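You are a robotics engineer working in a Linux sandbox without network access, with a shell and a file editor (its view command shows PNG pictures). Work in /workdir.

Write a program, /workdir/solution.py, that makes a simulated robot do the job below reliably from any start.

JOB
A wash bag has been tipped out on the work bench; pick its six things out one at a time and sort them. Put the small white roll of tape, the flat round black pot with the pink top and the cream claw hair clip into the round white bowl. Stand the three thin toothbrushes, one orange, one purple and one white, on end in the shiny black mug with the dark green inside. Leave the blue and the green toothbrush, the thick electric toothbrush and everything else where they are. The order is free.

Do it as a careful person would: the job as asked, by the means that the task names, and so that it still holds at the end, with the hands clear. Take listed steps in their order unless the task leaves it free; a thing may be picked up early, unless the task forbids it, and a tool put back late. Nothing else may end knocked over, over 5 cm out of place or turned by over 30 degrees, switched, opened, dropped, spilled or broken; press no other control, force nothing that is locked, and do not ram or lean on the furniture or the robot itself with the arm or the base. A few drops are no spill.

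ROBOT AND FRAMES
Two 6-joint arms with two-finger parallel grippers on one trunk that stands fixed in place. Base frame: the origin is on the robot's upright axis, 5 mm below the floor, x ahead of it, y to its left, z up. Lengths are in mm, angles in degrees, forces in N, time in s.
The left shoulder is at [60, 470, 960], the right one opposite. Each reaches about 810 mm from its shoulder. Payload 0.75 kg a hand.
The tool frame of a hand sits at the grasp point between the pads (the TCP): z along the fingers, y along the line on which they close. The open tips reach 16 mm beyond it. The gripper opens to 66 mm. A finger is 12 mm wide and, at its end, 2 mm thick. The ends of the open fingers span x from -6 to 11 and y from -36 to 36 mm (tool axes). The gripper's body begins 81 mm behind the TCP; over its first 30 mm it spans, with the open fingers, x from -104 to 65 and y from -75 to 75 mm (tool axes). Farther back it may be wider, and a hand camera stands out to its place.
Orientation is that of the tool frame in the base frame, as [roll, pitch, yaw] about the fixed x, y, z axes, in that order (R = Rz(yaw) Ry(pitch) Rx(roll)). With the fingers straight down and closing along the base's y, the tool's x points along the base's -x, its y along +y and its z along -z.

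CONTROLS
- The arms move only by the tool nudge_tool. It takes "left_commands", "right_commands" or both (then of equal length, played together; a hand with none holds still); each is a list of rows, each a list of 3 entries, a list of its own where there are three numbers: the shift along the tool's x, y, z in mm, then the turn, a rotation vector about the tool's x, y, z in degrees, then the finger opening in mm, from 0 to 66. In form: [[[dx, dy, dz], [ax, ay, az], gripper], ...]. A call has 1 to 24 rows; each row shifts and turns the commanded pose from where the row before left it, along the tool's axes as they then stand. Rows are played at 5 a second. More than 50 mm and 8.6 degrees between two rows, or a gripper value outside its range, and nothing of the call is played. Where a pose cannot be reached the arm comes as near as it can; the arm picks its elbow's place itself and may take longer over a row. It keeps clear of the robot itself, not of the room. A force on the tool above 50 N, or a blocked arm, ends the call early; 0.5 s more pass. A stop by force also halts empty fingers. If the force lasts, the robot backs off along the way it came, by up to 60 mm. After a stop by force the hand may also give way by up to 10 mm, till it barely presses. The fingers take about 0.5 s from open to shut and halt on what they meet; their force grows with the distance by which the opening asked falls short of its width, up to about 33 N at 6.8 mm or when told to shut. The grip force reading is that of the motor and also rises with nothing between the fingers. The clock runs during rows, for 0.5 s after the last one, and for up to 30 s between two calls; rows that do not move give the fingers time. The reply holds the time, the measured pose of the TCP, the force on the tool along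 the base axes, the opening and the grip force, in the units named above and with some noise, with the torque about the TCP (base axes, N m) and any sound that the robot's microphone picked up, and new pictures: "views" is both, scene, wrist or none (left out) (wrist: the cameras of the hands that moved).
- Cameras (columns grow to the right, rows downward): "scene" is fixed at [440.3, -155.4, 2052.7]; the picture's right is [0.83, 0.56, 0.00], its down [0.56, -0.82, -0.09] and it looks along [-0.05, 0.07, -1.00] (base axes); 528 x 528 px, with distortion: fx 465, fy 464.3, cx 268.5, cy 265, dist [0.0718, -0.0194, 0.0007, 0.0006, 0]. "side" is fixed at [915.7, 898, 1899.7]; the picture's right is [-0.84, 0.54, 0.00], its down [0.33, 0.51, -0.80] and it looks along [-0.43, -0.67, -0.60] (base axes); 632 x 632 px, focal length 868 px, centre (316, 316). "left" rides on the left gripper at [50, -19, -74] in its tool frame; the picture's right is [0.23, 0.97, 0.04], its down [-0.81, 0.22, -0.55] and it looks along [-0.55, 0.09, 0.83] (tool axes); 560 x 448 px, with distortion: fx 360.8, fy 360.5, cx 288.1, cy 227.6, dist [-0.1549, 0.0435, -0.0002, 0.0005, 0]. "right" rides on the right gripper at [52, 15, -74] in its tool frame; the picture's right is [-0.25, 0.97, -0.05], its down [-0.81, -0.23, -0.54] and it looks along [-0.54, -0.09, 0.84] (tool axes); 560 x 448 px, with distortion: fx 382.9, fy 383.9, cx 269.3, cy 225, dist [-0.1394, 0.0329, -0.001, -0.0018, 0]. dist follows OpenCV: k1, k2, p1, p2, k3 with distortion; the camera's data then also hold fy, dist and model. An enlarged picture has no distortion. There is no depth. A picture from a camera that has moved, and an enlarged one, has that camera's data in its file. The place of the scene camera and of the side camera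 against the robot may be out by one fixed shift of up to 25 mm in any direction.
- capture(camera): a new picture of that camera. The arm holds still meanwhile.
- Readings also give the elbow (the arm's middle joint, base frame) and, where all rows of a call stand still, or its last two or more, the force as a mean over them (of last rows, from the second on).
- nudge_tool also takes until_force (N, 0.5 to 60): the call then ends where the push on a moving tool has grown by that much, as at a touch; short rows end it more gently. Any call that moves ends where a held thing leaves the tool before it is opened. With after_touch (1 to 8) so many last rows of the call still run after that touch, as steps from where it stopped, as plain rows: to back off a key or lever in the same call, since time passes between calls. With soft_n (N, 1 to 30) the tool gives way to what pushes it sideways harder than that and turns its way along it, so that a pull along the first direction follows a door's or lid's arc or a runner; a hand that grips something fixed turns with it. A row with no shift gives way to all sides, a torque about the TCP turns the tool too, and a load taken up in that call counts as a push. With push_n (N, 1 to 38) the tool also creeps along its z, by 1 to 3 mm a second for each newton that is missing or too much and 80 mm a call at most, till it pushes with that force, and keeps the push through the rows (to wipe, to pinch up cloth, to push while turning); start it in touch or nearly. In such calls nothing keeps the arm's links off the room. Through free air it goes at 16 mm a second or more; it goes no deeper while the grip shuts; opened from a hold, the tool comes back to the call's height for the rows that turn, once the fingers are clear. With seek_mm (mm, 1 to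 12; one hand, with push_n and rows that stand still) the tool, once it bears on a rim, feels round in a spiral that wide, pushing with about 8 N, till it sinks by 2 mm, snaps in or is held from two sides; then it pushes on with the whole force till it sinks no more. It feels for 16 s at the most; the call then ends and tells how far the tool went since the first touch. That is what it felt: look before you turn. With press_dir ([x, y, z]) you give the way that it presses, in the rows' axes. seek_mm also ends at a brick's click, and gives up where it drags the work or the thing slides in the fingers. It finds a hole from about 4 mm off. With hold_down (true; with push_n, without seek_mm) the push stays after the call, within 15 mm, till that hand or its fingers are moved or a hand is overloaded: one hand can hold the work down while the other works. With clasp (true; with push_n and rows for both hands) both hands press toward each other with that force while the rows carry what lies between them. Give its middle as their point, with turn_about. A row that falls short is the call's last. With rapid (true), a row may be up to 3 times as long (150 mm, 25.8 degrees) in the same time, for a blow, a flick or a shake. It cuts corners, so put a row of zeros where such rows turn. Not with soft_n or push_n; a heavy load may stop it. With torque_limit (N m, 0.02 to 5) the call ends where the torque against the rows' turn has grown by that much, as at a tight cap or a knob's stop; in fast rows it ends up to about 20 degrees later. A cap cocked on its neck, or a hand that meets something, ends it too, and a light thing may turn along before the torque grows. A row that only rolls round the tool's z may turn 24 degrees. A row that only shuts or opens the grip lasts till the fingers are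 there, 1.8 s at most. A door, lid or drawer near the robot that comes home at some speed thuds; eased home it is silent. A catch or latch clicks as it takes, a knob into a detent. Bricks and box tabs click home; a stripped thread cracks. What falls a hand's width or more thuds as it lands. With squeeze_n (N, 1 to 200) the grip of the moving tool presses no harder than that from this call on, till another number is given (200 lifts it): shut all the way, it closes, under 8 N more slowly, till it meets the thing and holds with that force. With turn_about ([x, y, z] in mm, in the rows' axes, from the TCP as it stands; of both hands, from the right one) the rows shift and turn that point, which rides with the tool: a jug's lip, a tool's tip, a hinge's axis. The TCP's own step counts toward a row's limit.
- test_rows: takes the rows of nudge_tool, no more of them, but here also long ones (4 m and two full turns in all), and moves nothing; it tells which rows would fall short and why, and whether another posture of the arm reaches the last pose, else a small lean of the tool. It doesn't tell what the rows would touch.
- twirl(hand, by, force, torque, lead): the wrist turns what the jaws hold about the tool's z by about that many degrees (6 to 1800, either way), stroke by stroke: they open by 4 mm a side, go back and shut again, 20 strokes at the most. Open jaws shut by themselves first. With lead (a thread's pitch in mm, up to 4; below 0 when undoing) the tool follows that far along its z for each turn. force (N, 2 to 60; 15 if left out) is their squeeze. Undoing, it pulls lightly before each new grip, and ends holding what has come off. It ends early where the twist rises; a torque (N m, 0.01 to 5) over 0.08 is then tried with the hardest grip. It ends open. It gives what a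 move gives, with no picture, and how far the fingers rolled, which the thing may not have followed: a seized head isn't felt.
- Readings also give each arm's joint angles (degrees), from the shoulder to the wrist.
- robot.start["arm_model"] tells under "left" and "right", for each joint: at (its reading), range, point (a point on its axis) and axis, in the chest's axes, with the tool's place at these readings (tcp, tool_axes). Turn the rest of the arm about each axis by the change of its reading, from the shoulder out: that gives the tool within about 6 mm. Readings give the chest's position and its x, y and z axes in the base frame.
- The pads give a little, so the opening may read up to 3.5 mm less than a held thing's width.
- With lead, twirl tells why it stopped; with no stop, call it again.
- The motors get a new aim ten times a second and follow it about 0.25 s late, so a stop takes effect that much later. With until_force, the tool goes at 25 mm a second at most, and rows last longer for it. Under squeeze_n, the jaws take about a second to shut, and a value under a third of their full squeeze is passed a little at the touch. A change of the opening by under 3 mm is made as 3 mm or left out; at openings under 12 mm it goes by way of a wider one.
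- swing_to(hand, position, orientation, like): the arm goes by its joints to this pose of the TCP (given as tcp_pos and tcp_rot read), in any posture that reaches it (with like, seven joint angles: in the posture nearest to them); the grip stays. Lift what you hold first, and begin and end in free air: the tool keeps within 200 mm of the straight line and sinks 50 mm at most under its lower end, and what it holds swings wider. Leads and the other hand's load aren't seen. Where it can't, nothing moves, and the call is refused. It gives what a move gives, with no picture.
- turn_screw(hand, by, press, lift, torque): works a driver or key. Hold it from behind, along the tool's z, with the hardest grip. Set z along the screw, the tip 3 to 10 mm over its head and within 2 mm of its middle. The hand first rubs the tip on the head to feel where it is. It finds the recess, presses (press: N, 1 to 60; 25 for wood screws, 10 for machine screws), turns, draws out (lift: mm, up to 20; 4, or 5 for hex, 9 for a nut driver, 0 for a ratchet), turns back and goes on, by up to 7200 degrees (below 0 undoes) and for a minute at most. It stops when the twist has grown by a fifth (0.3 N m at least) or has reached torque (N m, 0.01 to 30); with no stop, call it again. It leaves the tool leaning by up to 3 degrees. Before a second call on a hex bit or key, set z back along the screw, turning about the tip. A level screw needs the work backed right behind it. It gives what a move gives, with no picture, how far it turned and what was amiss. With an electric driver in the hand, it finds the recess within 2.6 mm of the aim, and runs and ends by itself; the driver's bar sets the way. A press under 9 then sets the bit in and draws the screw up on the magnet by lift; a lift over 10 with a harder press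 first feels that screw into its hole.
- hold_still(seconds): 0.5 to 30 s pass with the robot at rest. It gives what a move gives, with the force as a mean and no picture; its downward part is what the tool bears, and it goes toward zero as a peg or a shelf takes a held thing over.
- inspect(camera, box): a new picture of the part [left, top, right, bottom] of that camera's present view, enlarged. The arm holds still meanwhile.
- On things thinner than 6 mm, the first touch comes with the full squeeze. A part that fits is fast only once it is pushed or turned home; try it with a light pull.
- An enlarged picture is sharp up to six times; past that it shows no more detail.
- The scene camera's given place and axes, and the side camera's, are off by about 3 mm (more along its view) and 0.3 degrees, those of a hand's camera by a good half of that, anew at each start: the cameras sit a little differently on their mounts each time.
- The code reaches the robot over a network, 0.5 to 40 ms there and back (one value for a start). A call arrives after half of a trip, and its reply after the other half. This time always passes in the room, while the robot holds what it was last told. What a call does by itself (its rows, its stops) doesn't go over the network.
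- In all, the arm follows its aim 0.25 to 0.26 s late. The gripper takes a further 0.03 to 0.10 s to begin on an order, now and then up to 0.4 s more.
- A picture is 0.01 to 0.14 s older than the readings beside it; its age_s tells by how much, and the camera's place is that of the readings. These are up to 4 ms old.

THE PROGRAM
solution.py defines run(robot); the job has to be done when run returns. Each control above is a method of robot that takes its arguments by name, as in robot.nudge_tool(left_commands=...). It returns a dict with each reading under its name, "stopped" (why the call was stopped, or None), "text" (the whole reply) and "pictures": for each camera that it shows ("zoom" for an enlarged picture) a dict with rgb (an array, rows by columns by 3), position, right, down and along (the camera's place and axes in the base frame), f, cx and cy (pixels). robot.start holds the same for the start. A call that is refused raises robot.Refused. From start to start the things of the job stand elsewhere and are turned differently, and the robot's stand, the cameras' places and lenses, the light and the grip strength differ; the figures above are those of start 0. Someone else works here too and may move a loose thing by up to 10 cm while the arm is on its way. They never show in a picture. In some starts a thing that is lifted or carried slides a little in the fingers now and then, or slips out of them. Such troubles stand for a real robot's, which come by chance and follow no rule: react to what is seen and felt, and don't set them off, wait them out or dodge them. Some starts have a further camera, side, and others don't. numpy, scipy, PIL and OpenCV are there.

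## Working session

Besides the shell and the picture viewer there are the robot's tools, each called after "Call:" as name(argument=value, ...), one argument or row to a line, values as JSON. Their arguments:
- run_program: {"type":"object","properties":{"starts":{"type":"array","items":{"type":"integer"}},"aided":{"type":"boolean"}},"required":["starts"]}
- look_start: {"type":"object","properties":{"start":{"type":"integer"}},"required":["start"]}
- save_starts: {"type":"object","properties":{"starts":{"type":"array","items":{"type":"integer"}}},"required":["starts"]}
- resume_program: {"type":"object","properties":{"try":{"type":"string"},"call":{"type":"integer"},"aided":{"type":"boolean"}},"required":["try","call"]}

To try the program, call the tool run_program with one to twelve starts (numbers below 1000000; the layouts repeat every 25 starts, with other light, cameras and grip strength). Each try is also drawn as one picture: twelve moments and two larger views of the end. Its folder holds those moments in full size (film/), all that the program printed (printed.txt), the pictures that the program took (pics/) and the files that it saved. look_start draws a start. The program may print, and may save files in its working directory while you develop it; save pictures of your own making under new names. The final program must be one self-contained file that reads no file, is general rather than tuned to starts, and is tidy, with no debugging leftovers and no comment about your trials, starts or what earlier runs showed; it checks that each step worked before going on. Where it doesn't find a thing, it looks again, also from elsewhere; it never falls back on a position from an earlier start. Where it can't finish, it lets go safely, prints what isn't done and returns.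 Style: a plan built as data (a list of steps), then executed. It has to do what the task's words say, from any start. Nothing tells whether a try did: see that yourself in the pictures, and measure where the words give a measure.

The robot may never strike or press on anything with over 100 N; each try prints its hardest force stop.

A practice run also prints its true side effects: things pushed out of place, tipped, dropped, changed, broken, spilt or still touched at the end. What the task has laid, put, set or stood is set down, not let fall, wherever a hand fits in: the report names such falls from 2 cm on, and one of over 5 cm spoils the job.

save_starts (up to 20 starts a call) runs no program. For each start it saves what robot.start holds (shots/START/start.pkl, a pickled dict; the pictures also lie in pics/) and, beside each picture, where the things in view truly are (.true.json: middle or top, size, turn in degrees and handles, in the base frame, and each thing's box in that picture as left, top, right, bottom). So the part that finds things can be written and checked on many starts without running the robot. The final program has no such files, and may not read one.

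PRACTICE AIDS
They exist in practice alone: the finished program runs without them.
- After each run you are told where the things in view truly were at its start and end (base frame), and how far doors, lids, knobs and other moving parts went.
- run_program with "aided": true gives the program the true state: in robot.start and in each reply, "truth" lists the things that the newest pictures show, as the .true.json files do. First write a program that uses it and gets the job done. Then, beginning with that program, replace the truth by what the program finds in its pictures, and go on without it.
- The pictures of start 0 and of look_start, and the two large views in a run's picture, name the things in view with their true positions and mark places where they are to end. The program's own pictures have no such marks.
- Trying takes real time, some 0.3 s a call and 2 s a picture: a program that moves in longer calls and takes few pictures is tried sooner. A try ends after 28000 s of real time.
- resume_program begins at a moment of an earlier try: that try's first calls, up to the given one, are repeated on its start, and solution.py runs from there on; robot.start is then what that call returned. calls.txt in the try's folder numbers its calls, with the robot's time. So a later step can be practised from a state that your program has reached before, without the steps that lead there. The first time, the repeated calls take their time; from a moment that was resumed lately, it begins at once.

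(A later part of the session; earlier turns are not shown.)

View /tmp/a.png

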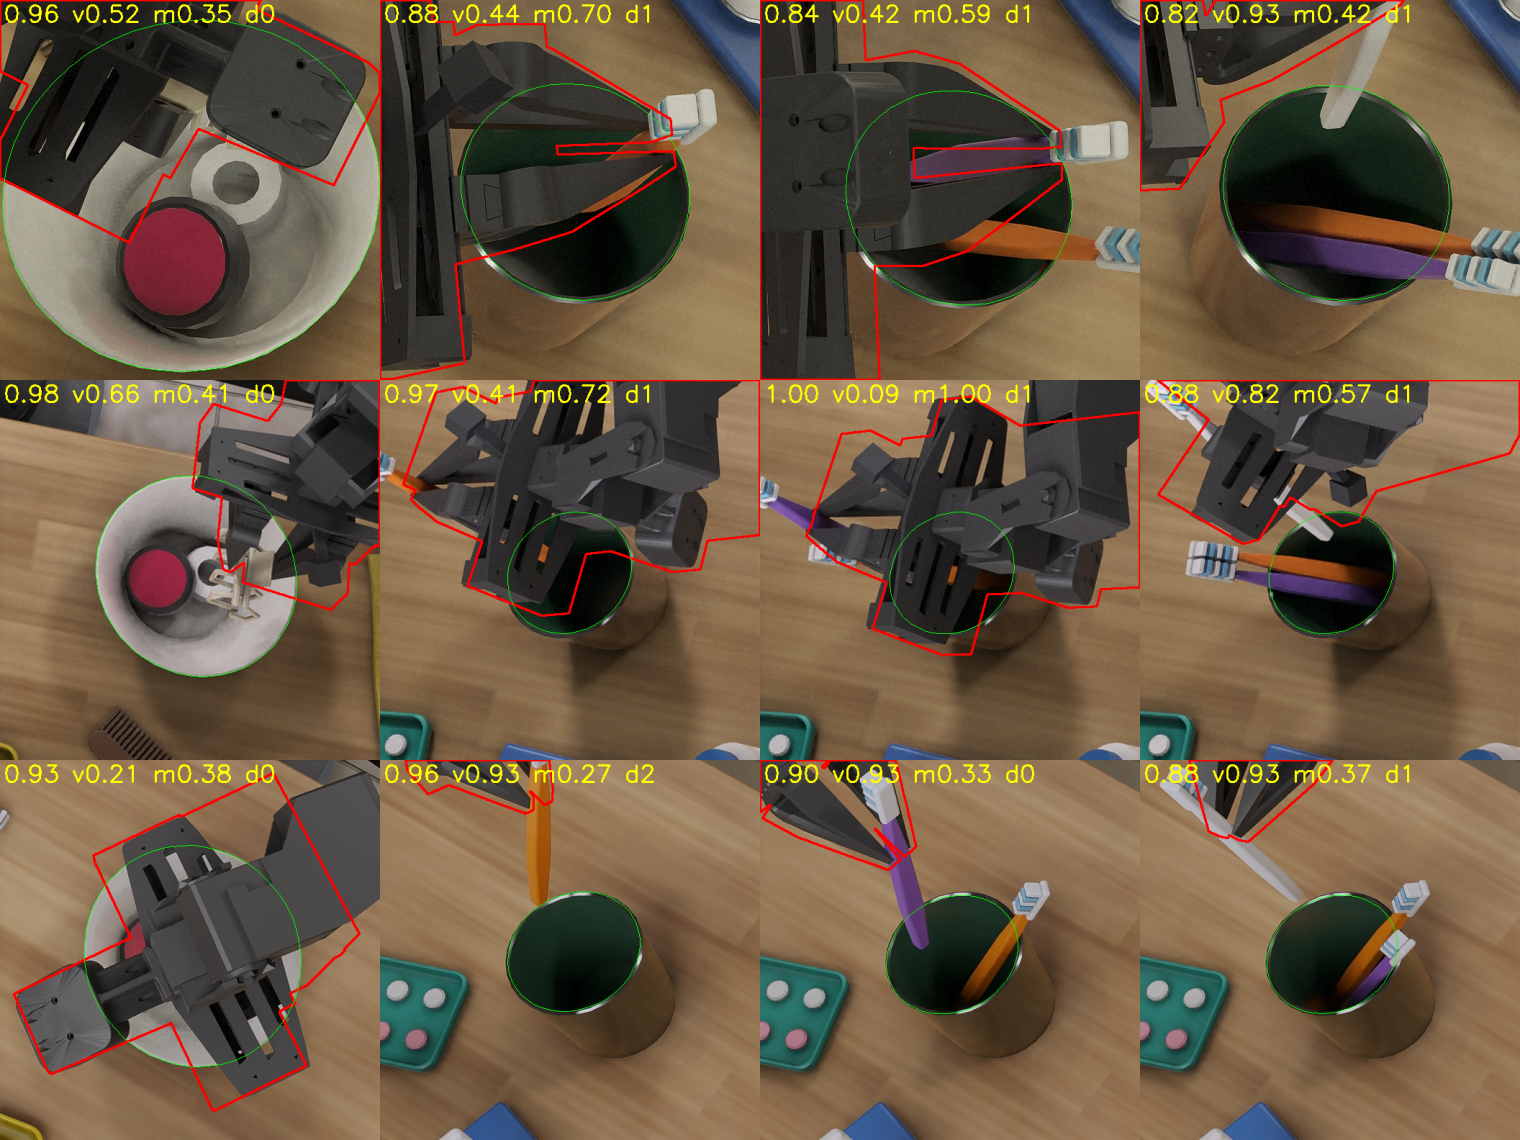

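```bash
cd /workdir && wc -l dev/p[0-9]_*.py && cat dev/p7_*.py
```

```text
  174 dev/p1_base.py
  126 dev/p2_view.py
  310 dev/p3_things.py
  142 dev/p4_calib.py
  119 dev/p5_arm.py
  217 dev/p6_plan.py
  341 dev/p7_job.py
 1429 total


# ------------------------------------------------------------------ the plan

@dataclass(frozen=True)
class Step:
    thing: str
    container: str


# The tape goes before the brushes, as it may lie on them.
PLAN = [
    Step('tape', 'bowl'),
    Step('pot', 'bowl'),
    Step('clip', 'bowl'),
    Step('orange toothbrush', 'mug'),
    Step('purple toothbrush', 'mug'),
    Step('white toothbrush', 'mug'),
]
PASSES = 3
MOVES_PER_STEP = 5
HOVER = 50
SQUEEZES = {'clip': 9}  # a harder grip would force its jaws open


class Bench:
    """What is where, as the newest view of the scene camera shows it."""

    def __init__(self, view):
        self.view = view
        self.loose = {}  # things that stand on the bench, by name
        self.stored = {}  # things that were seen to arrive in their containers
        self.last = {}  # every thing as it was last seen or let go
        self.strangers = np.zeros(view.seen.shape, bool)  # cells of things that aren't part of the job
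        self.update(view)
        self.strangers = grown(clutter_cells(view, self.things()), 6)

    def things(self, without=None):
        return [thing for name, thing in {**self.loose, **self.stored}.items() if name != without]

    def terrain(self, without=None):
        return Terrain(self.view, self.clutter, self.things(without))

    def update(self, view):
        old_view, before = self.view, dict(self.last)
        self.view, self.loose = view, {}
        self.strangers &= ~view.wood
        for name in SHAPES:
            if name not in self.stored:
                self.look_for(name, view, lenient=name in ('bowl', 'mug'))
        for step in PLAN:
            if step.thing in before.keys() - self.loose and step.container in before.keys() & self.loose:
                self.look_into(self.loose[step.container], before[step.thing], before[step.container], old_view)
        for name in sorted(SHAPES, key=lambda name: name in self.stored):
            if name not in self.loose:
                self.look_for(name, view, lenient=name not in self.stored)
        self.even_out_brushes()
        self.rest_tape()
        self.last.update({**self.loose, **self.stored})
        self.clutter = clutter_heights(view, clutter_cells(view, self.things()))

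    def look_for(self, name, view, lenient=False):
        """Note a thing as loose if a view shows it on the bench."""
        taken = grown(covered(view, self.things(without=name)), 1) | (self.strangers & (name in self.last))
        thing = Finder(view, taken).find(name, self.last.get(name), lenient)
        if thing and self.has_room_for(thing):
            self.loose[name] = self.last[name] = thing
            self.stored.pop(name, None)

    def has_room_for(self, thing):
        """A thing can't lie where the mug stands, or where the scene camera sees bare wood."""
        mug, cloud = self.loose.get('mug'), thing.cloud(8)
        if mug and np.linalg.norm((cloud - mug.place)[:, :2], axis=1).min() < 0.75 * mug.radius:
            return False
        return self.view.sample(self.view.wood.astype(np.float32), cloud).mean() < 0.5

    def even_out_brushes(self):
        """The brushes are equally long; one that looks short has a hidden or faint foot."""
        brushes = [self.loose[name] for name in BRUSHES if name in self.loose]
        for brush in brushes:
            whole = replace(brush, scale=max(brush.scale, np.median([other.scale for other in brushes])))
            self.loose[brush.name] = whole.at(brush.frame @ pose((brush.radius - whole.radius) * X))

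    def rest_tape(self):
        """Raise and tilt the tape onto the brushes under it."""
        view, tape = self.view, self.loose.get('tape')
        if tape and not tape.shape.yaws:
            brushes = [self.loose[name] for name in BRUSHES if name in self.loose]
            rise = resting(tape, view.level, brushes).place[2] - view.level
            place = view.point(view.cells(tape.place + tape.height * Z), tape.height + rise)
            self.loose['tape'] = resting(tape.at(pose(place)), view.level, brushes)

    def look_into(self, container, thing, old_container, old_view):
        """A thing that has left the bench is stored once something new shows in its container."""
        arrived = thing.name not in self.stored
        if arrived and new_area((old_view, self.view), (old_container, container)) < 600:
            return
        if container.name == 'mug':
            lying = [other for other in self.loose.values() if other is not container]
            thing = Finder(self.view, covered(self.view, lying) | self.strangers).in_mug(thing, container)
        elif arrived:
            others = [other for name, other in self.stored.items() if name not in BRUSHES]
            inside = np.linalg.norm((thing.place - container.place)[:2]) < 0.7 * container.radius
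            thing = resting(thing if inside else thing.at(container.frame), self.view.level + FLOOR, others)
        else:
            thing = thing.nudged(*(container.place - old_container.place)[:2])
        self.stored[thing.name] = thing

    def keep_off(self, thing):
        """Treat the surroundings of a thing that has been moved as taken, till the next view."""
        row, column = (thing.place[:2] - self.view.corner) / 2
        near = 2 * np.hypot(*(np.indices(self.clutter.shape).T - (row, column)).T) < thing.radius + 100
        self.clutter[near] = np.maximum(self.clutter[near], 1.7 * thing.height)


@dataclass
class Load:
    """A held thing, posed where it was taken, and the tool's pose in its frame."""
    arm: Arm
    thing: Thing
    grasp: np.ndarray


class Job:
    def __init__(self, robot):
        self.robot = robot
        self.scene = Picture.of(robot.start['pictures']['scene'])
        self.arms = [Arm(robot, side) for side in SHOULDERS]
        self.bench = None
        self.load = None
        self.failures = []  # tool poses of the grasps that led to trouble
        self.doubts = []  # places where a close look did not show what was expected

    def is_done(self, step):
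        return self.bench is not None and step.thing in self.bench.stored

    # Looking

    def zoom(self, corner, size):
        corner = np.clip(corner, 0, np.array(self.scene.data['rgb'].shape[1::-1]) - 1 - size)
        box = np.r_[corner, corner + size].astype(int).tolist()
        return Picture.of(self.robot.inspect(camera='scene', box=box)['pictures']['zoom'])

    def scene_tiles(self):
        """Enlarged pictures of the scene camera that cover the work area."""
        pixels = self.scene.project(np.transpose(combinations(range(260, 780, 20), range(-640, 520, 20), LEVEL_RANGE)))
        pixels = pixels[((pixels > 0) & (pixels < self.scene.data['rgb'].shape[1::-1])).all(axis=1)]
        size = 400 * self.scene.data['f'] / (self.scene.eye[2] - np.mean(LEVEL_RANGE))
        edges = [np.linspace(low, high - size, int((high - low) / (size - 6)) + 1)
                 for low, high in zip(pixels.min(axis=0), pixels.max(axis=0))]
        return [self.zoom(corner, size) for corner in np.transpose(combinations(*edges))
                if ((pixels > corner) & (pixels < corner + size)).all(axis=1).sum() > 10]

    def get_bearings(self):
        """Find the bench's level and how far off each arm's readings and camera are."""
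        for arm in self.arms:
            arm.follow([arm.parked])
        tiles = self.scene_tiles()
        view = BenchView(tiles, np.mean(LEVEL_RANGE))
        for arm in self.arms:
            looks = []
            for joints in arm.lookouts:
                arm.follow([joints])
                looks.append((arm.snapshot(), arm.joints))
            arm.follow([arm.parked])
            arm.mount = pose(mount_error([snapshot for snapshot, _ in looks], arm.opening)) @ looks[0][0].frame
            for tilt in np.radians([(0, 0), (0, 0), (3.5, 0), (-3.5, 0), (0, 3.5), (0, -3.5)]):
                for look in list(looks):
                    if self.locate_roughly(arm, view, *look, tilt):
                        looks = [other for other in looks if other is not look]
                        depth = (view.eye[2] - view.level) * calibrate(self.arms, view.eye, free_scale=True)
                        view = BenchView(tiles, view.eye[2] - depth)
        if not any(arm.sightings for arm in self.arms):
            raise Trouble('neither hand could find its place over the bench')
        self.arms = [arm for arm in self.arms if arm.sightings]
        self.bench = Bench(view)

    def locate_roughly(self, arm, view, snapshot, joints, tilt):
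        """Match a snapshot whose pose is hardly known yet; tells whether that worked."""
        picture = arm.posed(snapshot, joints)
        ray = (picture.eye - view.eye) / (picture.eye - view.eye)[2]
        rises = (-14, 0, 14) if any(other.sightings for other in self.arms) else range(-98, 99, 14)
        yaws = np.radians((-2, 0, 2) if arm.sightings else range(-6, 7, 2))
        guesses = [displaced(picture.frame, np.r_[rise * ray, tilt, yaw]) for rise in rises for yaw in yaws]
        return arm.sight(GrainMatcher(view, picture).search(guesses, 60), joints)

    def survey(self):
        self.bench.update(BenchView(self.scene_tiles(), self.bench.view.level, self.bench.view.bench))

    def close_look(self, arm):
        """A picture of the hand's camera, which also improves what is known of the arm's errors."""
        snapshot = arm.snapshot()
        picture = arm.posed(snapshot, arm.joints)
        if arm.sight(GrainMatcher(self.bench.view, picture).search([picture.frame], 8), arm.joints, leeway=10):
            calibrate([arm], self.scene.eye, free_scale=False)
        return arm.posed(snapshot, arm.joints)

    def look_around(self, name):
        """Look with the hands' cameras for a thing that the scene camera doesn't show."""
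        bench = self.bench
        for arm in self.arms:
            arm.grip = WIDE_OPEN
            for joints in arm.lookouts:
                if name not in bench.loose:
                    arm.follow([joints])
                    bench.look_for(name, BenchView([self.close_look(arm)], bench.view.level, bench.view.bench))
            self.clear_hands()

    def confirmed(self, thing, *pictures):
        """The thing as a close look shows it, provided that it is still where it was."""
        edges = Edges(*pictures)
        snapped = edges.snapped(thing, 4.5)
        support, visible = edges.support(snapped)
        seen_again = any(np.linalg.norm(thing.place - place) < 8 for place in self.doubts)
        if visible > 0.15 and support < 0.45 and not seen_again:
            self.doubts.append(thing.place)
            self.bench.keep_off(thing)
            raise Trouble(f'the {thing.name} is no longer where it was')
        return snapped if visible > 0.2 and support > 0.6 else thing

    # Acting

    def pick(self, move):
        """Take a move's thing and lift it."""
        arm = move.arm
        arm.grip = move.opening
        hover = shifted(arm.joints_for(move.thing.frame @ move.grasp), HOVER * Z)
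        arm.follow(route(arm, self.bench.terrain(), hover))
        thing = self.confirmed(move.thing, self.close_look(arm))
        tool = thing.frame @ move.grasp
        over_top = thing.place[2] + thing.height + 8 - (tool @ pose(PAD))[2, 3]
        arm.creep(tool, over_top, tolerance=min((move.opening - move.width) / 8, 1.5), rounds=4)
        arm.creep(tool, above=4)
        arm.creep(tool, tolerance=1.2, rounds=3)
        if np.linalg.norm(arm.miss(tool)) > 7:
            raise Trouble(f'the fingers did not get down beside the {thing.name}')
        self.load = Load(arm, thing, move.grasp)
        arm.set_grip(0, squeeze_n=SQUEEZES.get(thing.name, 200))
        if not EMPTY_GRIP < arm.opening < move.opening - 2:
            self.let_go(move.opening)
            raise Trouble(f'the fingers did not close on the {thing.name}')
        self.load.grasp = move.grasp @ pose(-arm.miss(tool) @ tool[:3, :3] * (1, 0, 1))
        arm.follow([shifted(arm.aim, HOVER * Z)], pace=0.3)

    def put(self, goal, container=None):
        """Carry the load over a goal, set it down there and let go."""
        arm, thing, tool = self.load.arm, self.load.thing, goal @ self.load.grasp
        held, width = thing.at(np.linalg.inv(self.load.grasp)), arm.opening
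        on_end = container is not None and thing.name in BRUSHES
        point = held.frame[:3] @ (-held.radius, 0, 4.5, 1) if on_end else PAD
        above = container.height + (40 if on_end else 20) if container else HOVER
        hover = shifted(arm.joints_for(tool), above * Z, point)
        arm.follow(route(arm, self.bench.terrain(without=thing.name), hover, held.cloud(15)[::3]), pace=0.8)
        if arm.opening < (width - 2 if on_end else EMPTY_GRIP):
            raise Trouble(f'the {thing.name} has slipped in the fingers')
        if container:
            corner = self.scene.project(container.place + container.height * Z) - 50
            self.confirmed(container, self.close_look(arm), arm.without_hand(self.zoom(corner, 100)))
        arm.creep(tool, above - 18, tolerance=3, rounds=2, point=point)
        for height in np.arange(10, above - 30, 40)[::-1]:
            arm.creep(tool, height, point=point)
        attempt(lambda: arm.creep(tool, rounds=2, point=point))
        if container and np.linalg.norm(arm.miss(tool, point)) > 15:
            raise Trouble(f'the {thing.name} did not get down into the {container.name}')
        self.bench.last[thing.name] = thing.at(arm.tool @ held.frame)
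        self.let_go(arm.opening + LETTING_GO)

    def let_go(self, opening):
        arm = self.load.arm
        arm.set_grip(opening)
        self.load = None
        arm.back_off()

    def make(self, move):
        self.pick(move)
        self.put(move.goal, move.container)

    def clear_hands(self):
        """Set down whatever is still held, and take the arms out of the way."""
        if self.load:
            arm, thing = self.load.arm, self.load.thing
            arm.set_grip(0)
            if arm.opening > EMPTY_GRIP:
                self.put(choose_rest(thing, arm, self.load.grasp, self.bench.terrain(without=thing.name)))
            self.load = None
        for arm in self.arms:
            if not np.allclose(arm.aim, arm.parked):
                arm.follow(route(arm, self.bench.terrain(), arm.parked))

    def next_move(self, step):
        """The move that brings a step's thing into its container or nearer to it, if there is one."""
        for name in (step.thing, step.container):
            if name not in self.bench.loose:
                attempt(lambda: self.look_around(name))
            if name not in self.bench.loose:
                print(f'the {name} is not in sight')
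                return None
        return choose_move(self.bench.loose[step.thing], self.bench.loose[step.container], self.arms,
                           self.bench.terrain(without=step.thing), self.failures)

    def carry_out(self, step):
        """Work on a step till a fresh view shows it done, or no move is left."""
        for _ in range(MOVES_PER_STEP):
            if self.is_done(step):
                return
            move = self.next_move(step)
            if move and not attempt(lambda: self.make(move)):
                self.failures.append(move.thing.frame @ move.grasp)
            insist(self.clear_hands)
            self.survey()
            if not move:
                return


def attempt(action):
    """Do something and tell whether it went without trouble."""
    try:
        action()
    except Trouble as trouble:
        print(trouble)
        return False
    return True


def insist(action):
    """Do something without which the job can't go on; the trouble of the last try is passed on."""
    if not any(attempt(action) for _ in range(3)):
        action()


def run(robot):
    job = Job(robot)
    try:
        insist(job.get_bearings)
        for step in PLAN * PASSES:
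            job.carry_out(step)
    except (Trouble, robot.Refused) as trouble:
        print(f'giving up: {trouble}')
    for step in PLAN:
        if not job.is_done(step):
            print(f'not done: the {step.thing} is not in the {step.container}')
```

```bash
cd /workdir && cat dev/p5_*.py dev/p6_*.py
```

```text
# ---------------------------------------------------------------------- arms

WIDE_OPEN = 66
EMPTY_GRIP = 2.5  # shut fingers that read less than this hold nothing
MIRROR = {'left': np.array([-1, 1, 1, -1, 1, -1]), 'right': np.ones(6)}
PARKED = np.array([-25.0, -27, 97, 0, 108, 0])
LOOKOUTS = np.array([[42.0, 13, 52, 0, 103, 0], [38, 2, 72, 0, 80, 140], [12, -10, 84, 25, 92, 110]])
# The x, y and z ranges of the rail, the two cameras and the motor housing, in the tool frame.
HAND_BOXES = [((-40, 15), (-75, 75), (-100, -76)), ((42, 65), (-30, 30), (-86, -62)),
              ((-112, -62), (-22, 22), (-123, -98)), ((-25, 25), (-25, 25), (-210, -190))]


class Trouble(Exception):
    """Something did not go as planned; the bench has to be looked at anew."""


class Arm:
    """One arm, moved in joint space. Joints are as the motors read them, poses as they truly are."""

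    def __init__(self, robot, side):
        self.robot, self.side = robot, side
        self.parked, self.lookouts = PARKED * MIRROR[side], LOOKOUTS * MIRROR[side]
        self.errors, self.sightings, self.mount = np.zeros(9), [], None
        self.take_in(robot.start)
        self.aim, self.grip = self.joints, WIDE_OPEN

    def take_in(self, reply):
        rotation = Rotation.from_euler('xyz', reply[f'{self.side}_tcp_rot'], degrees=True)
        self.reading = pose(reply[f'{self.side}_tcp_pos'], rotation.as_matrix())
        self.joints = inverse(SHOULDERS[self.side], self.reading)
        self.opening = reply[f'{self.side}_opening']

    def tool_at(self, joints):
        return forward(SHOULDERS[self.side] + self.errors[6:], joints + self.errors[:6])

    def joints_for(self, tool):
        return inverse(SHOULDERS[self.side] + self.errors[6:], tool) - self.errors[:6]

    @property
    def tool(self):
        return self.tool_at(self.joints)

    def play(self, rows, **options):
        try:
            reply = self.robot.nudge_tool(**{f'{self.side}_commands': rows}, **options)
        except self.robot.Refused as refusal:
            raise Trouble(f'a move of the {self.side} arm was refused: {refusal}') from refusal
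        self.take_in(reply)
        if reply['stopped'] or 'out of reach' in reply['text']:
            self.aim = self.joints
            raise Trouble(reply['stopped'] or f'the {self.side} arm fell short')
        return reply

    def still_rows(self, count):
        return [[[0, 0, 0], [0, 0, 0], float(self.grip)]] * count

    def follow(self, waypoints, pace=1.0):
        """Go through joint waypoints; a pace of one is as fast as rows may be."""
        path = [self.aim]
        for waypoint in waypoints:
            tools = forward(np.zeros(3), np.linspace(path[-1], waypoint, 21))
            rates = 20 * np.linalg.norm(difference(tools[1:], tools[:-1]).reshape(-1, 2, 3), axis=-1)
            path.extend(np.linspace(path[-1], waypoint, int(np.max(rates / (45, np.radians(8.3))) / pace) + 2)[1:])
        tools = forward(np.zeros(3), np.array(path))
        steps = difference(np.linalg.inv(tools[:-1]) @ tools[1:], pose())
        rows = [[step[:3].tolist(), np.degrees(step[3:]).tolist(), float(self.grip)] for step in steps]
        for first in range(0, len(rows), 24):
            self.play(rows[first:first + 24])
            self.aim = path[min(first + 24, len(rows))]

    def miss(self, tool, point=PAD):
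        """The shift that would bring a point of the hand to where a tool pose has it."""
        return (tool - self.tool)[:3] @ np.r_[point, 1]

    def creep(self, tool, above=0.0, tolerance=1.5, rounds=1, point=PAD):
        """Bring a point to where a tool pose has it, or above, against the joints' sag and friction.

        The tolerance holds along the line on which the fingers close; across it is twice as wide.
        """
        for _ in range(rounds):
            shift = self.miss(tool, point) + above * Z
            if np.linalg.norm(shift @ tool[:3, :3] / (2, 1, 2)) > tolerance:
                self.follow([shifted(self.aim, shift, point)], pace=0.35)

    def back_off(self):
        """Draw the fingers back along themselves, then up."""
        drawn = shifted(self.aim, 10 * Z - 40 * self.tool[:3, 2])
        self.follow([drawn, shifted(drawn, 40 * Z)], pace=0.4)

    def set_grip(self, opening, **options):
        self.grip = min(opening, WIDE_OPEN)
        self.play(self.still_rows(2), **options)

    def snapshot(self):
        """A picture of the hand's camera, posed in the tool frame."""
        picture = Picture.of(self.play(self.still_rows(1), views='wrist')['pictures'][self.side])
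        return replace(picture, frame=np.linalg.inv(self.reading) @ picture.frame)

    def posed(self, snapshot, joints):
        """A snapshot posed where it was taken, with the fingers masked out."""
        return masked(Picture(snapshot.data, self.tool_at(joints) @ self.mount), self.tool_at(joints),
                      finger_pieces(self.opening))

    def without_hand(self, picture):
        """Another camera's picture with this hand masked out."""
        rail, front, back, motor = (np.transpose(combinations(*box)) for box in HAND_BOXES)
        stem = motor + 110 * Z
        pieces = [rail, np.vstack([front, stem]), np.vstack([back, stem]), np.vstack([motor * 1.5, stem * (1.5, 1.5, 1)])]
        return masked(picture, self.tool, finger_pieces(self.opening) + pieces)

    def sight(self, match, joints, leeway=np.inf):
        """Keep a grain match as a sighting of the tool, if it is good and near enough to what was expected."""
        tool = match[1] @ np.linalg.inv(self.mount)
        kept = match[0] > GOOD_MATCH and np.linalg.norm(difference(tool, self.tool_at(joints)) / SIGHTING_SPREAD) < leeway
        if kept:
            self.sightings.append((joints, tool))
        return kept


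# ----------------------------------------------------------------- obstacles

GAPS = np.array([0, 2, 4, 6, 10, 16, 24, 34])


def gripper_points(opening):
    """Points on the gripper, and the gap that each should keep."""
    z = np.array([16, 8, 0, -10, -22, -36, -55])
    x0, x1, y0, y1 = (np.interp(-z, -FINGER_SECTIONS[:, 0], column) for column in FINGER_SECTIONS.T[1:])
    finger = np.vstack([np.c_[x, y1, z] for x in (x0, x1)] + [np.c_[x, y0, z][2::2] for x in (x0, x1)])
    boxes = [np.transpose(combinations(*(np.linspace(low, high, (high - low) // 26 + 2) for low, high in box)))
             for box in HAND_BOXES]
    points = np.vstack([*both_fingers(finger, min(opening, WIDE_OPEN)), *boxes])
    return points, np.interp(-points[:, 2], (-16, 76), (6, 28))


def clutter_cells(view, things):
    """The cells that show neither wood nor any of the things."""
    clutter = view.seen & shrunk(view.bench, 8) & ~view.wood & ~grown(covered(view, things), 8)
    return grown(shrunk(grown(clutter, 1), 5), 2)


def clutter_heights(view, clutter):
    """How tall the things that aren't part of the job may be, on a 2 mm grid.

    Each is taken to be a column no taller than its outline allows; yellow ones are flat.
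    """
    count, labels = cv2.connectedComponents(clutter.astype(np.uint8))
    yellow = grown(shrunk(view.colours['yellow'] > 0.5, 2), 18)
    girth = cv2.distanceTransform((clutter & ~yellow).astype(np.uint8), cv2.DIST_L2, 3)
    limit = np.minimum(6 * np.array(maximum(girth, labels, range(count))), 175)[labels]
    limit = np.where(yellow, 45, limit)[::2, ::2]
    heights, upright = np.zeros(limit.shape, np.float32), clutter[::2, ::2].copy()
    for height in range(5, 180, 10):
        heights[upright] = height + 5
        upright[upright] = view.sample(clutter.astype(np.float32), view.points[::2, ::2][upright] + height * Z) > 0.5
        upright &= limit > height
    return heights


class Terrain:
    """The heights of all that stands on the bench, on a 2 mm grid, widened by each of the GAPS."""

    def __init__(self, view, clutter, things):
        self.corner, self.level = view.corner, view.level
        self.heights = np.zeros_like(clutter)
        for thing in things:
            cloud = thing.cloud()
            np.maximum.at(self.heights, self.index(cloud), cloud[:, 2] - view.level)
        self.heights = np.maximum(cv2.morphologyEx(self.heights, cv2.MORPH_CLOSE, np.ones((3, 3))), clutter)
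        discs = [cv2.getStructuringElement(cv2.MORPH_ELLIPSE, (gap + 1,) * 2) for gap in GAPS.tolist()]
        solid = np.where(self.heights > 0, self.heights, -6)
        self.widened = np.stack([cv2.dilate(solid, disc) for disc in discs], axis=-1) + GAPS.astype(np.float32)
        self.roomy = shrunk(view.bench & view.seen, 40)[::2, ::2] & (self.widened[..., -2] < GAPS[-2])

    def index(self, points):
        cells = np.round((points[..., :2] - self.corner) / 2).astype(int).clip(0, np.subtract(self.heights.shape, 1))
        return cells[..., 0], cells[..., 1]

    def crowding(self, frames, points, wanted):
        """For each pose of some points: zero if all keep their gaps, one at a touch, more the deeper they hit."""
        result = np.zeros(len(frames))
        for first in range(0, len(frames), 2000):
            placed = apply(frames[first:first + 2000], points)
            over = (placed[..., 2:] - self.level).astype(np.float32) - self.widened[self.index(placed)]
            clear = np.sum(over > 0, axis=-1)
            each = np.where(clear, ramp(GAPS[clear - 1], wanted, 0), 1.1 + 0.6 * ramp(over[..., 0], 0, -30))
            result[first:first + 2000] = each.max(axis=-1) + 0.2 * each.mean(axis=-1)
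        return result


def route(arm, terrain, goal, load=np.empty((0, 3))):
    """Waypoints to the goal joints: up by the shoulder, across as low as is safe, and down again."""
    points = np.vstack([gripper_points(max(arm.grip, arm.opening))[0], load])
    rise, fall = combinations(*[np.arange(0, 46, 5)] * 2)
    up, down = arm.aim - np.outer(rise, np.eye(6)[1]), goal - np.outer(fall, np.eye(6)[1])
    tools = pose(-12 * Z) @ arm.tool_at(np.linspace(up, down, 30))
    crowding = terrain.crowding(tools.reshape(-1, 4, 4), points, GAPS[-1]).reshape(30, -1).max(axis=0)
    too_far_back = np.minimum(up[:, 1], down[:, 1]) < JOINT_LOW[1]
    best = np.argmin(rise + fall + 300 * crowding + 1000 * too_far_back)
    return [up[best], down[best], goal]


# ------------------------------------------------------------ choosing a move

RELAY_COST = 3.0
HOPELESS = 32.0
LETTING_GO = 12  # how much wider than a thing the fingers open to let it go


@dataclass
class Grasps:
    """Tool poses in a thing's frame, each with its cost, the thing's width there and the opening to come with."""
    frames: np.ndarray
    costs: np.ndarray
    widths: np.ndarray
    openings: np.ndarray


@dataclass
class Move:
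    """One arm takes a thing by a grasp and sets it down: in its container, or on the bench on the way there."""
    cost: float
    arm: Arm
    thing: Thing
    grasp: np.ndarray
    width: float
    opening: float
    goal: np.ndarray
    container: Thing = None


def grasps_for(thing):
    holds = np.array([astuple(hold) for hold in thing.shape.holds])
    if thing.shape.yaws:
        hold, yaw, pitch, roll = combinations(range(len(holds)), (0, 180), range(-54, 55, 9), (-10, 0, 10))
    else:
        hold, yaw, pitch, roll = combinations(range(len(holds)), range(0, 360, 15), range(-45, 46, 15), [0])
    x, tip, widths, play, costs = (holds[hold] * (thing.scale, thing.scale, thing.scale, 1, 1)).T
    openings = np.minimum(widths + 2 * play, WIDE_OPEN)
    frames = turn(Z, yaw) @ turn(X, roll) @ turn(Y, 180 + pitch) @ pose(-PAD)
    lowest = apply(frames, FINGERTIP_OUTLINE)[..., 2].min(axis=1) - np.abs(frames[:, 2, 1]) * openings / 2
    slant = np.square(pitch / 50) ** 2 if thing.name in BRUSHES else np.square(pitch / 40)
    costs = costs + slant + np.square(roll / 12) + ramp(pitch, 0, -90)
    return Grasps(pose(np.outer(x, X) + np.outer(tip - lowest, Z)) @ frames, costs, widths, openings)


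def bowl_goals(thing, bowl, terrain):
    """Poses on the bowl's floor or on what lies there; low ones by the wall leave room for more."""
    room = max(0.56 * bowl.radius - thing.radius, 8)
    spots = np.vstack([np.zeros(3), circle(room, count=8), circle(room + 9, count=8)])
    tips = np.concatenate([turn(X, (0, -18, 18)), turn(Y, (-18, 18))])
    spot, yaw, tip = combinations(range(len(spots)), range(0, 360, 30), range(len(tips)))
    frames = pose(bowl.place + spots[spot]) @ turn(Z, yaw) @ tips[tip]
    points = apply(frames, thing.at(pose()).cloud(8))
    ground = np.maximum(terrain.heights[terrain.index(points)], FLOOR)
    rise = np.max(terrain.level + ground - points[..., 2], axis=1) + 1
    return pose(np.outer(rise, Z)) @ frames, (rise - FLOOR) / 10 + 0.6 * (spot == 0) + 0.5 * (tip > 0)


def mug_goals(brush, mug, terrain):
    """Poses with the foot just above the mug's floor and the handle close to the rim that it is to lean on."""
    heading, back, aside, spin = combinations(range(0, 360, 20), (-6, 6, 16), (-18, -9, 0, 9, 18), (-40, 0, 40))
    frames = pose(4 * Z) @ standing(brush, mug, heading, back, aside, gap=10, spin=spin)
    crowding = terrain.crowding(frames, brush.at(pose()).cloud(15), 8)
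    return frames, 2 * crowding ** 2 + np.square(spin / 60) + np.square(np.hypot(back, aside) / 26)


def bench_goals(thing, terrain):
    """Poses on bare wood, well away from the bench's edge and from other things."""
    x, y, yaw = combinations(range(300, 601, 35), range(-500, 301, 40), range(0, 360, 30))
    frames = pose(np.c_[x, y, np.full(len(x), terrain.level + 1)]) @ turn(Z, yaw)
    return frames[terrain.roomy[terrain.index(apply(frames, thing.at(pose()).cloud(15)[::3]))].all(axis=1)]


def efforts(arm, terrain, frames, grasps, opening, bound=HOPELESS):
    """The cost of holding a thing at each pose (rows) by each grasp (columns); infinite past the bound."""
    tools = frames[:, None] @ grasps
    joints = arm.joints_for(tools)
    slack = np.minimum(joints - JOINT_LOW, JOINT_HIGH - joints).min(axis=-1)
    costs = np.where(slack > 0, 1.5 * ramp(slack, 12, 0) ** 2 + np.square(joints[..., 3] / 90), np.inf)
    costs[costs > bound] = np.inf
    hopeful = np.isfinite(costs)
    costs[hopeful] += 8 * terrain.crowding(tools[hopeful], *gripper_points(opening)) ** 3
    return costs


def pick_costs(arm, terrain, thing, grasps, failures):
    """The cost of each grasp where the thing lies, with the fingers open and shut; more if it has failed."""
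    tools = thing.frame @ grasps.frames
    costs = grasps.costs + np.square(tools[:, 2, 1] / 0.3)
    for both in set(zip(grasps.widths, grasps.openings)):
        alike = (grasps.widths == both[0]) & (grasps.openings == both[1])
        costs[alike] += np.maximum(*(efforts(arm, terrain, pose()[None], tools[alike], one)[0] for one in both))
    for failure in failures:
        costs += 3 * ramp(np.linalg.norm(difference(tools, failure) / np.repeat((30, 0.7), 3), axis=1), 1, 0)
    return costs


def choose_move(thing, container, arms, terrain, failures):
    """The cheapest next move: straight into the container, or to a place from which that is easy."""
    def cheapest(arm, ends, frames, into):
        totals = picks[arm] + ends
        end, k = np.unravel_index(totals.argmin(), totals.shape)
        return Move(totals.min(), arm, thing, grasps.frames[k], grasps.widths[k], grasps.openings[k], frames[end], into)

    grasps = grasps_for(thing)
    opening = grasps.widths.max() + LETTING_GO
    goals, goal_costs = (mug_goals if container.name == 'mug' else bowl_goals)(thing, container, terrain)
    bound = 4 + goal_costs.min() - goal_costs[:, None] - grasps.costs / 2
    picks, finishes, moves = {}, {}, []
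    for arm in arms:
        ends = goal_costs[:, None] + efforts(arm, terrain, goals, grasps.frames, opening, bound)
        picks[arm], finishes[arm] = pick_costs(arm, terrain, thing, grasps, failures), grasps.costs + ends.min(axis=0)
        moves.append(cheapest(arm, ends, goals, container))
    spots = bench_goals(thing, terrain)
    least = RELAY_COST + np.min(list(picks.values())) + np.min(list(finishes.values()))
    if len(spots) and least < min(move.cost for move in moves):
        visits = {arm: efforts(arm, terrain, spots, grasps.frames, grasps.openings.max(), 1.0) for arm in arms}
        onward = np.min([visits[arm] + finishes[arm] for arm in arms], axis=(0, 2))
        onward += RELAY_COST + np.linalg.norm(spots[:, :3, 3] - thing.place, axis=1) / 400
        moves += [cheapest(arm, visits[arm] + onward[:, None], spots, None) for arm in arms]
    best = min(moves, key=lambda move: move.cost)
    if best.cost > HOPELESS:
        print(f'there is no safe way to bring the {thing.name} to the {container.name}')
        return None
    return best


def choose_rest(thing, arm, grasp, terrain):
    """A pose in which to put a held thing down again: on free wood nearby, or else where it came from."""
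    spots = np.concatenate([[thing.frame], bench_goals(thing, terrain)])
    costs = efforts(arm, terrain, spots, grasp[None], arm.opening + LETTING_GO)[:, 0]
    costs[0] += RELAY_COST
    return spots[np.argmin(costs + np.linalg.norm(spots[:, :3, 3] - arm.tool[:3, 3], axis=1) / 400)]
```

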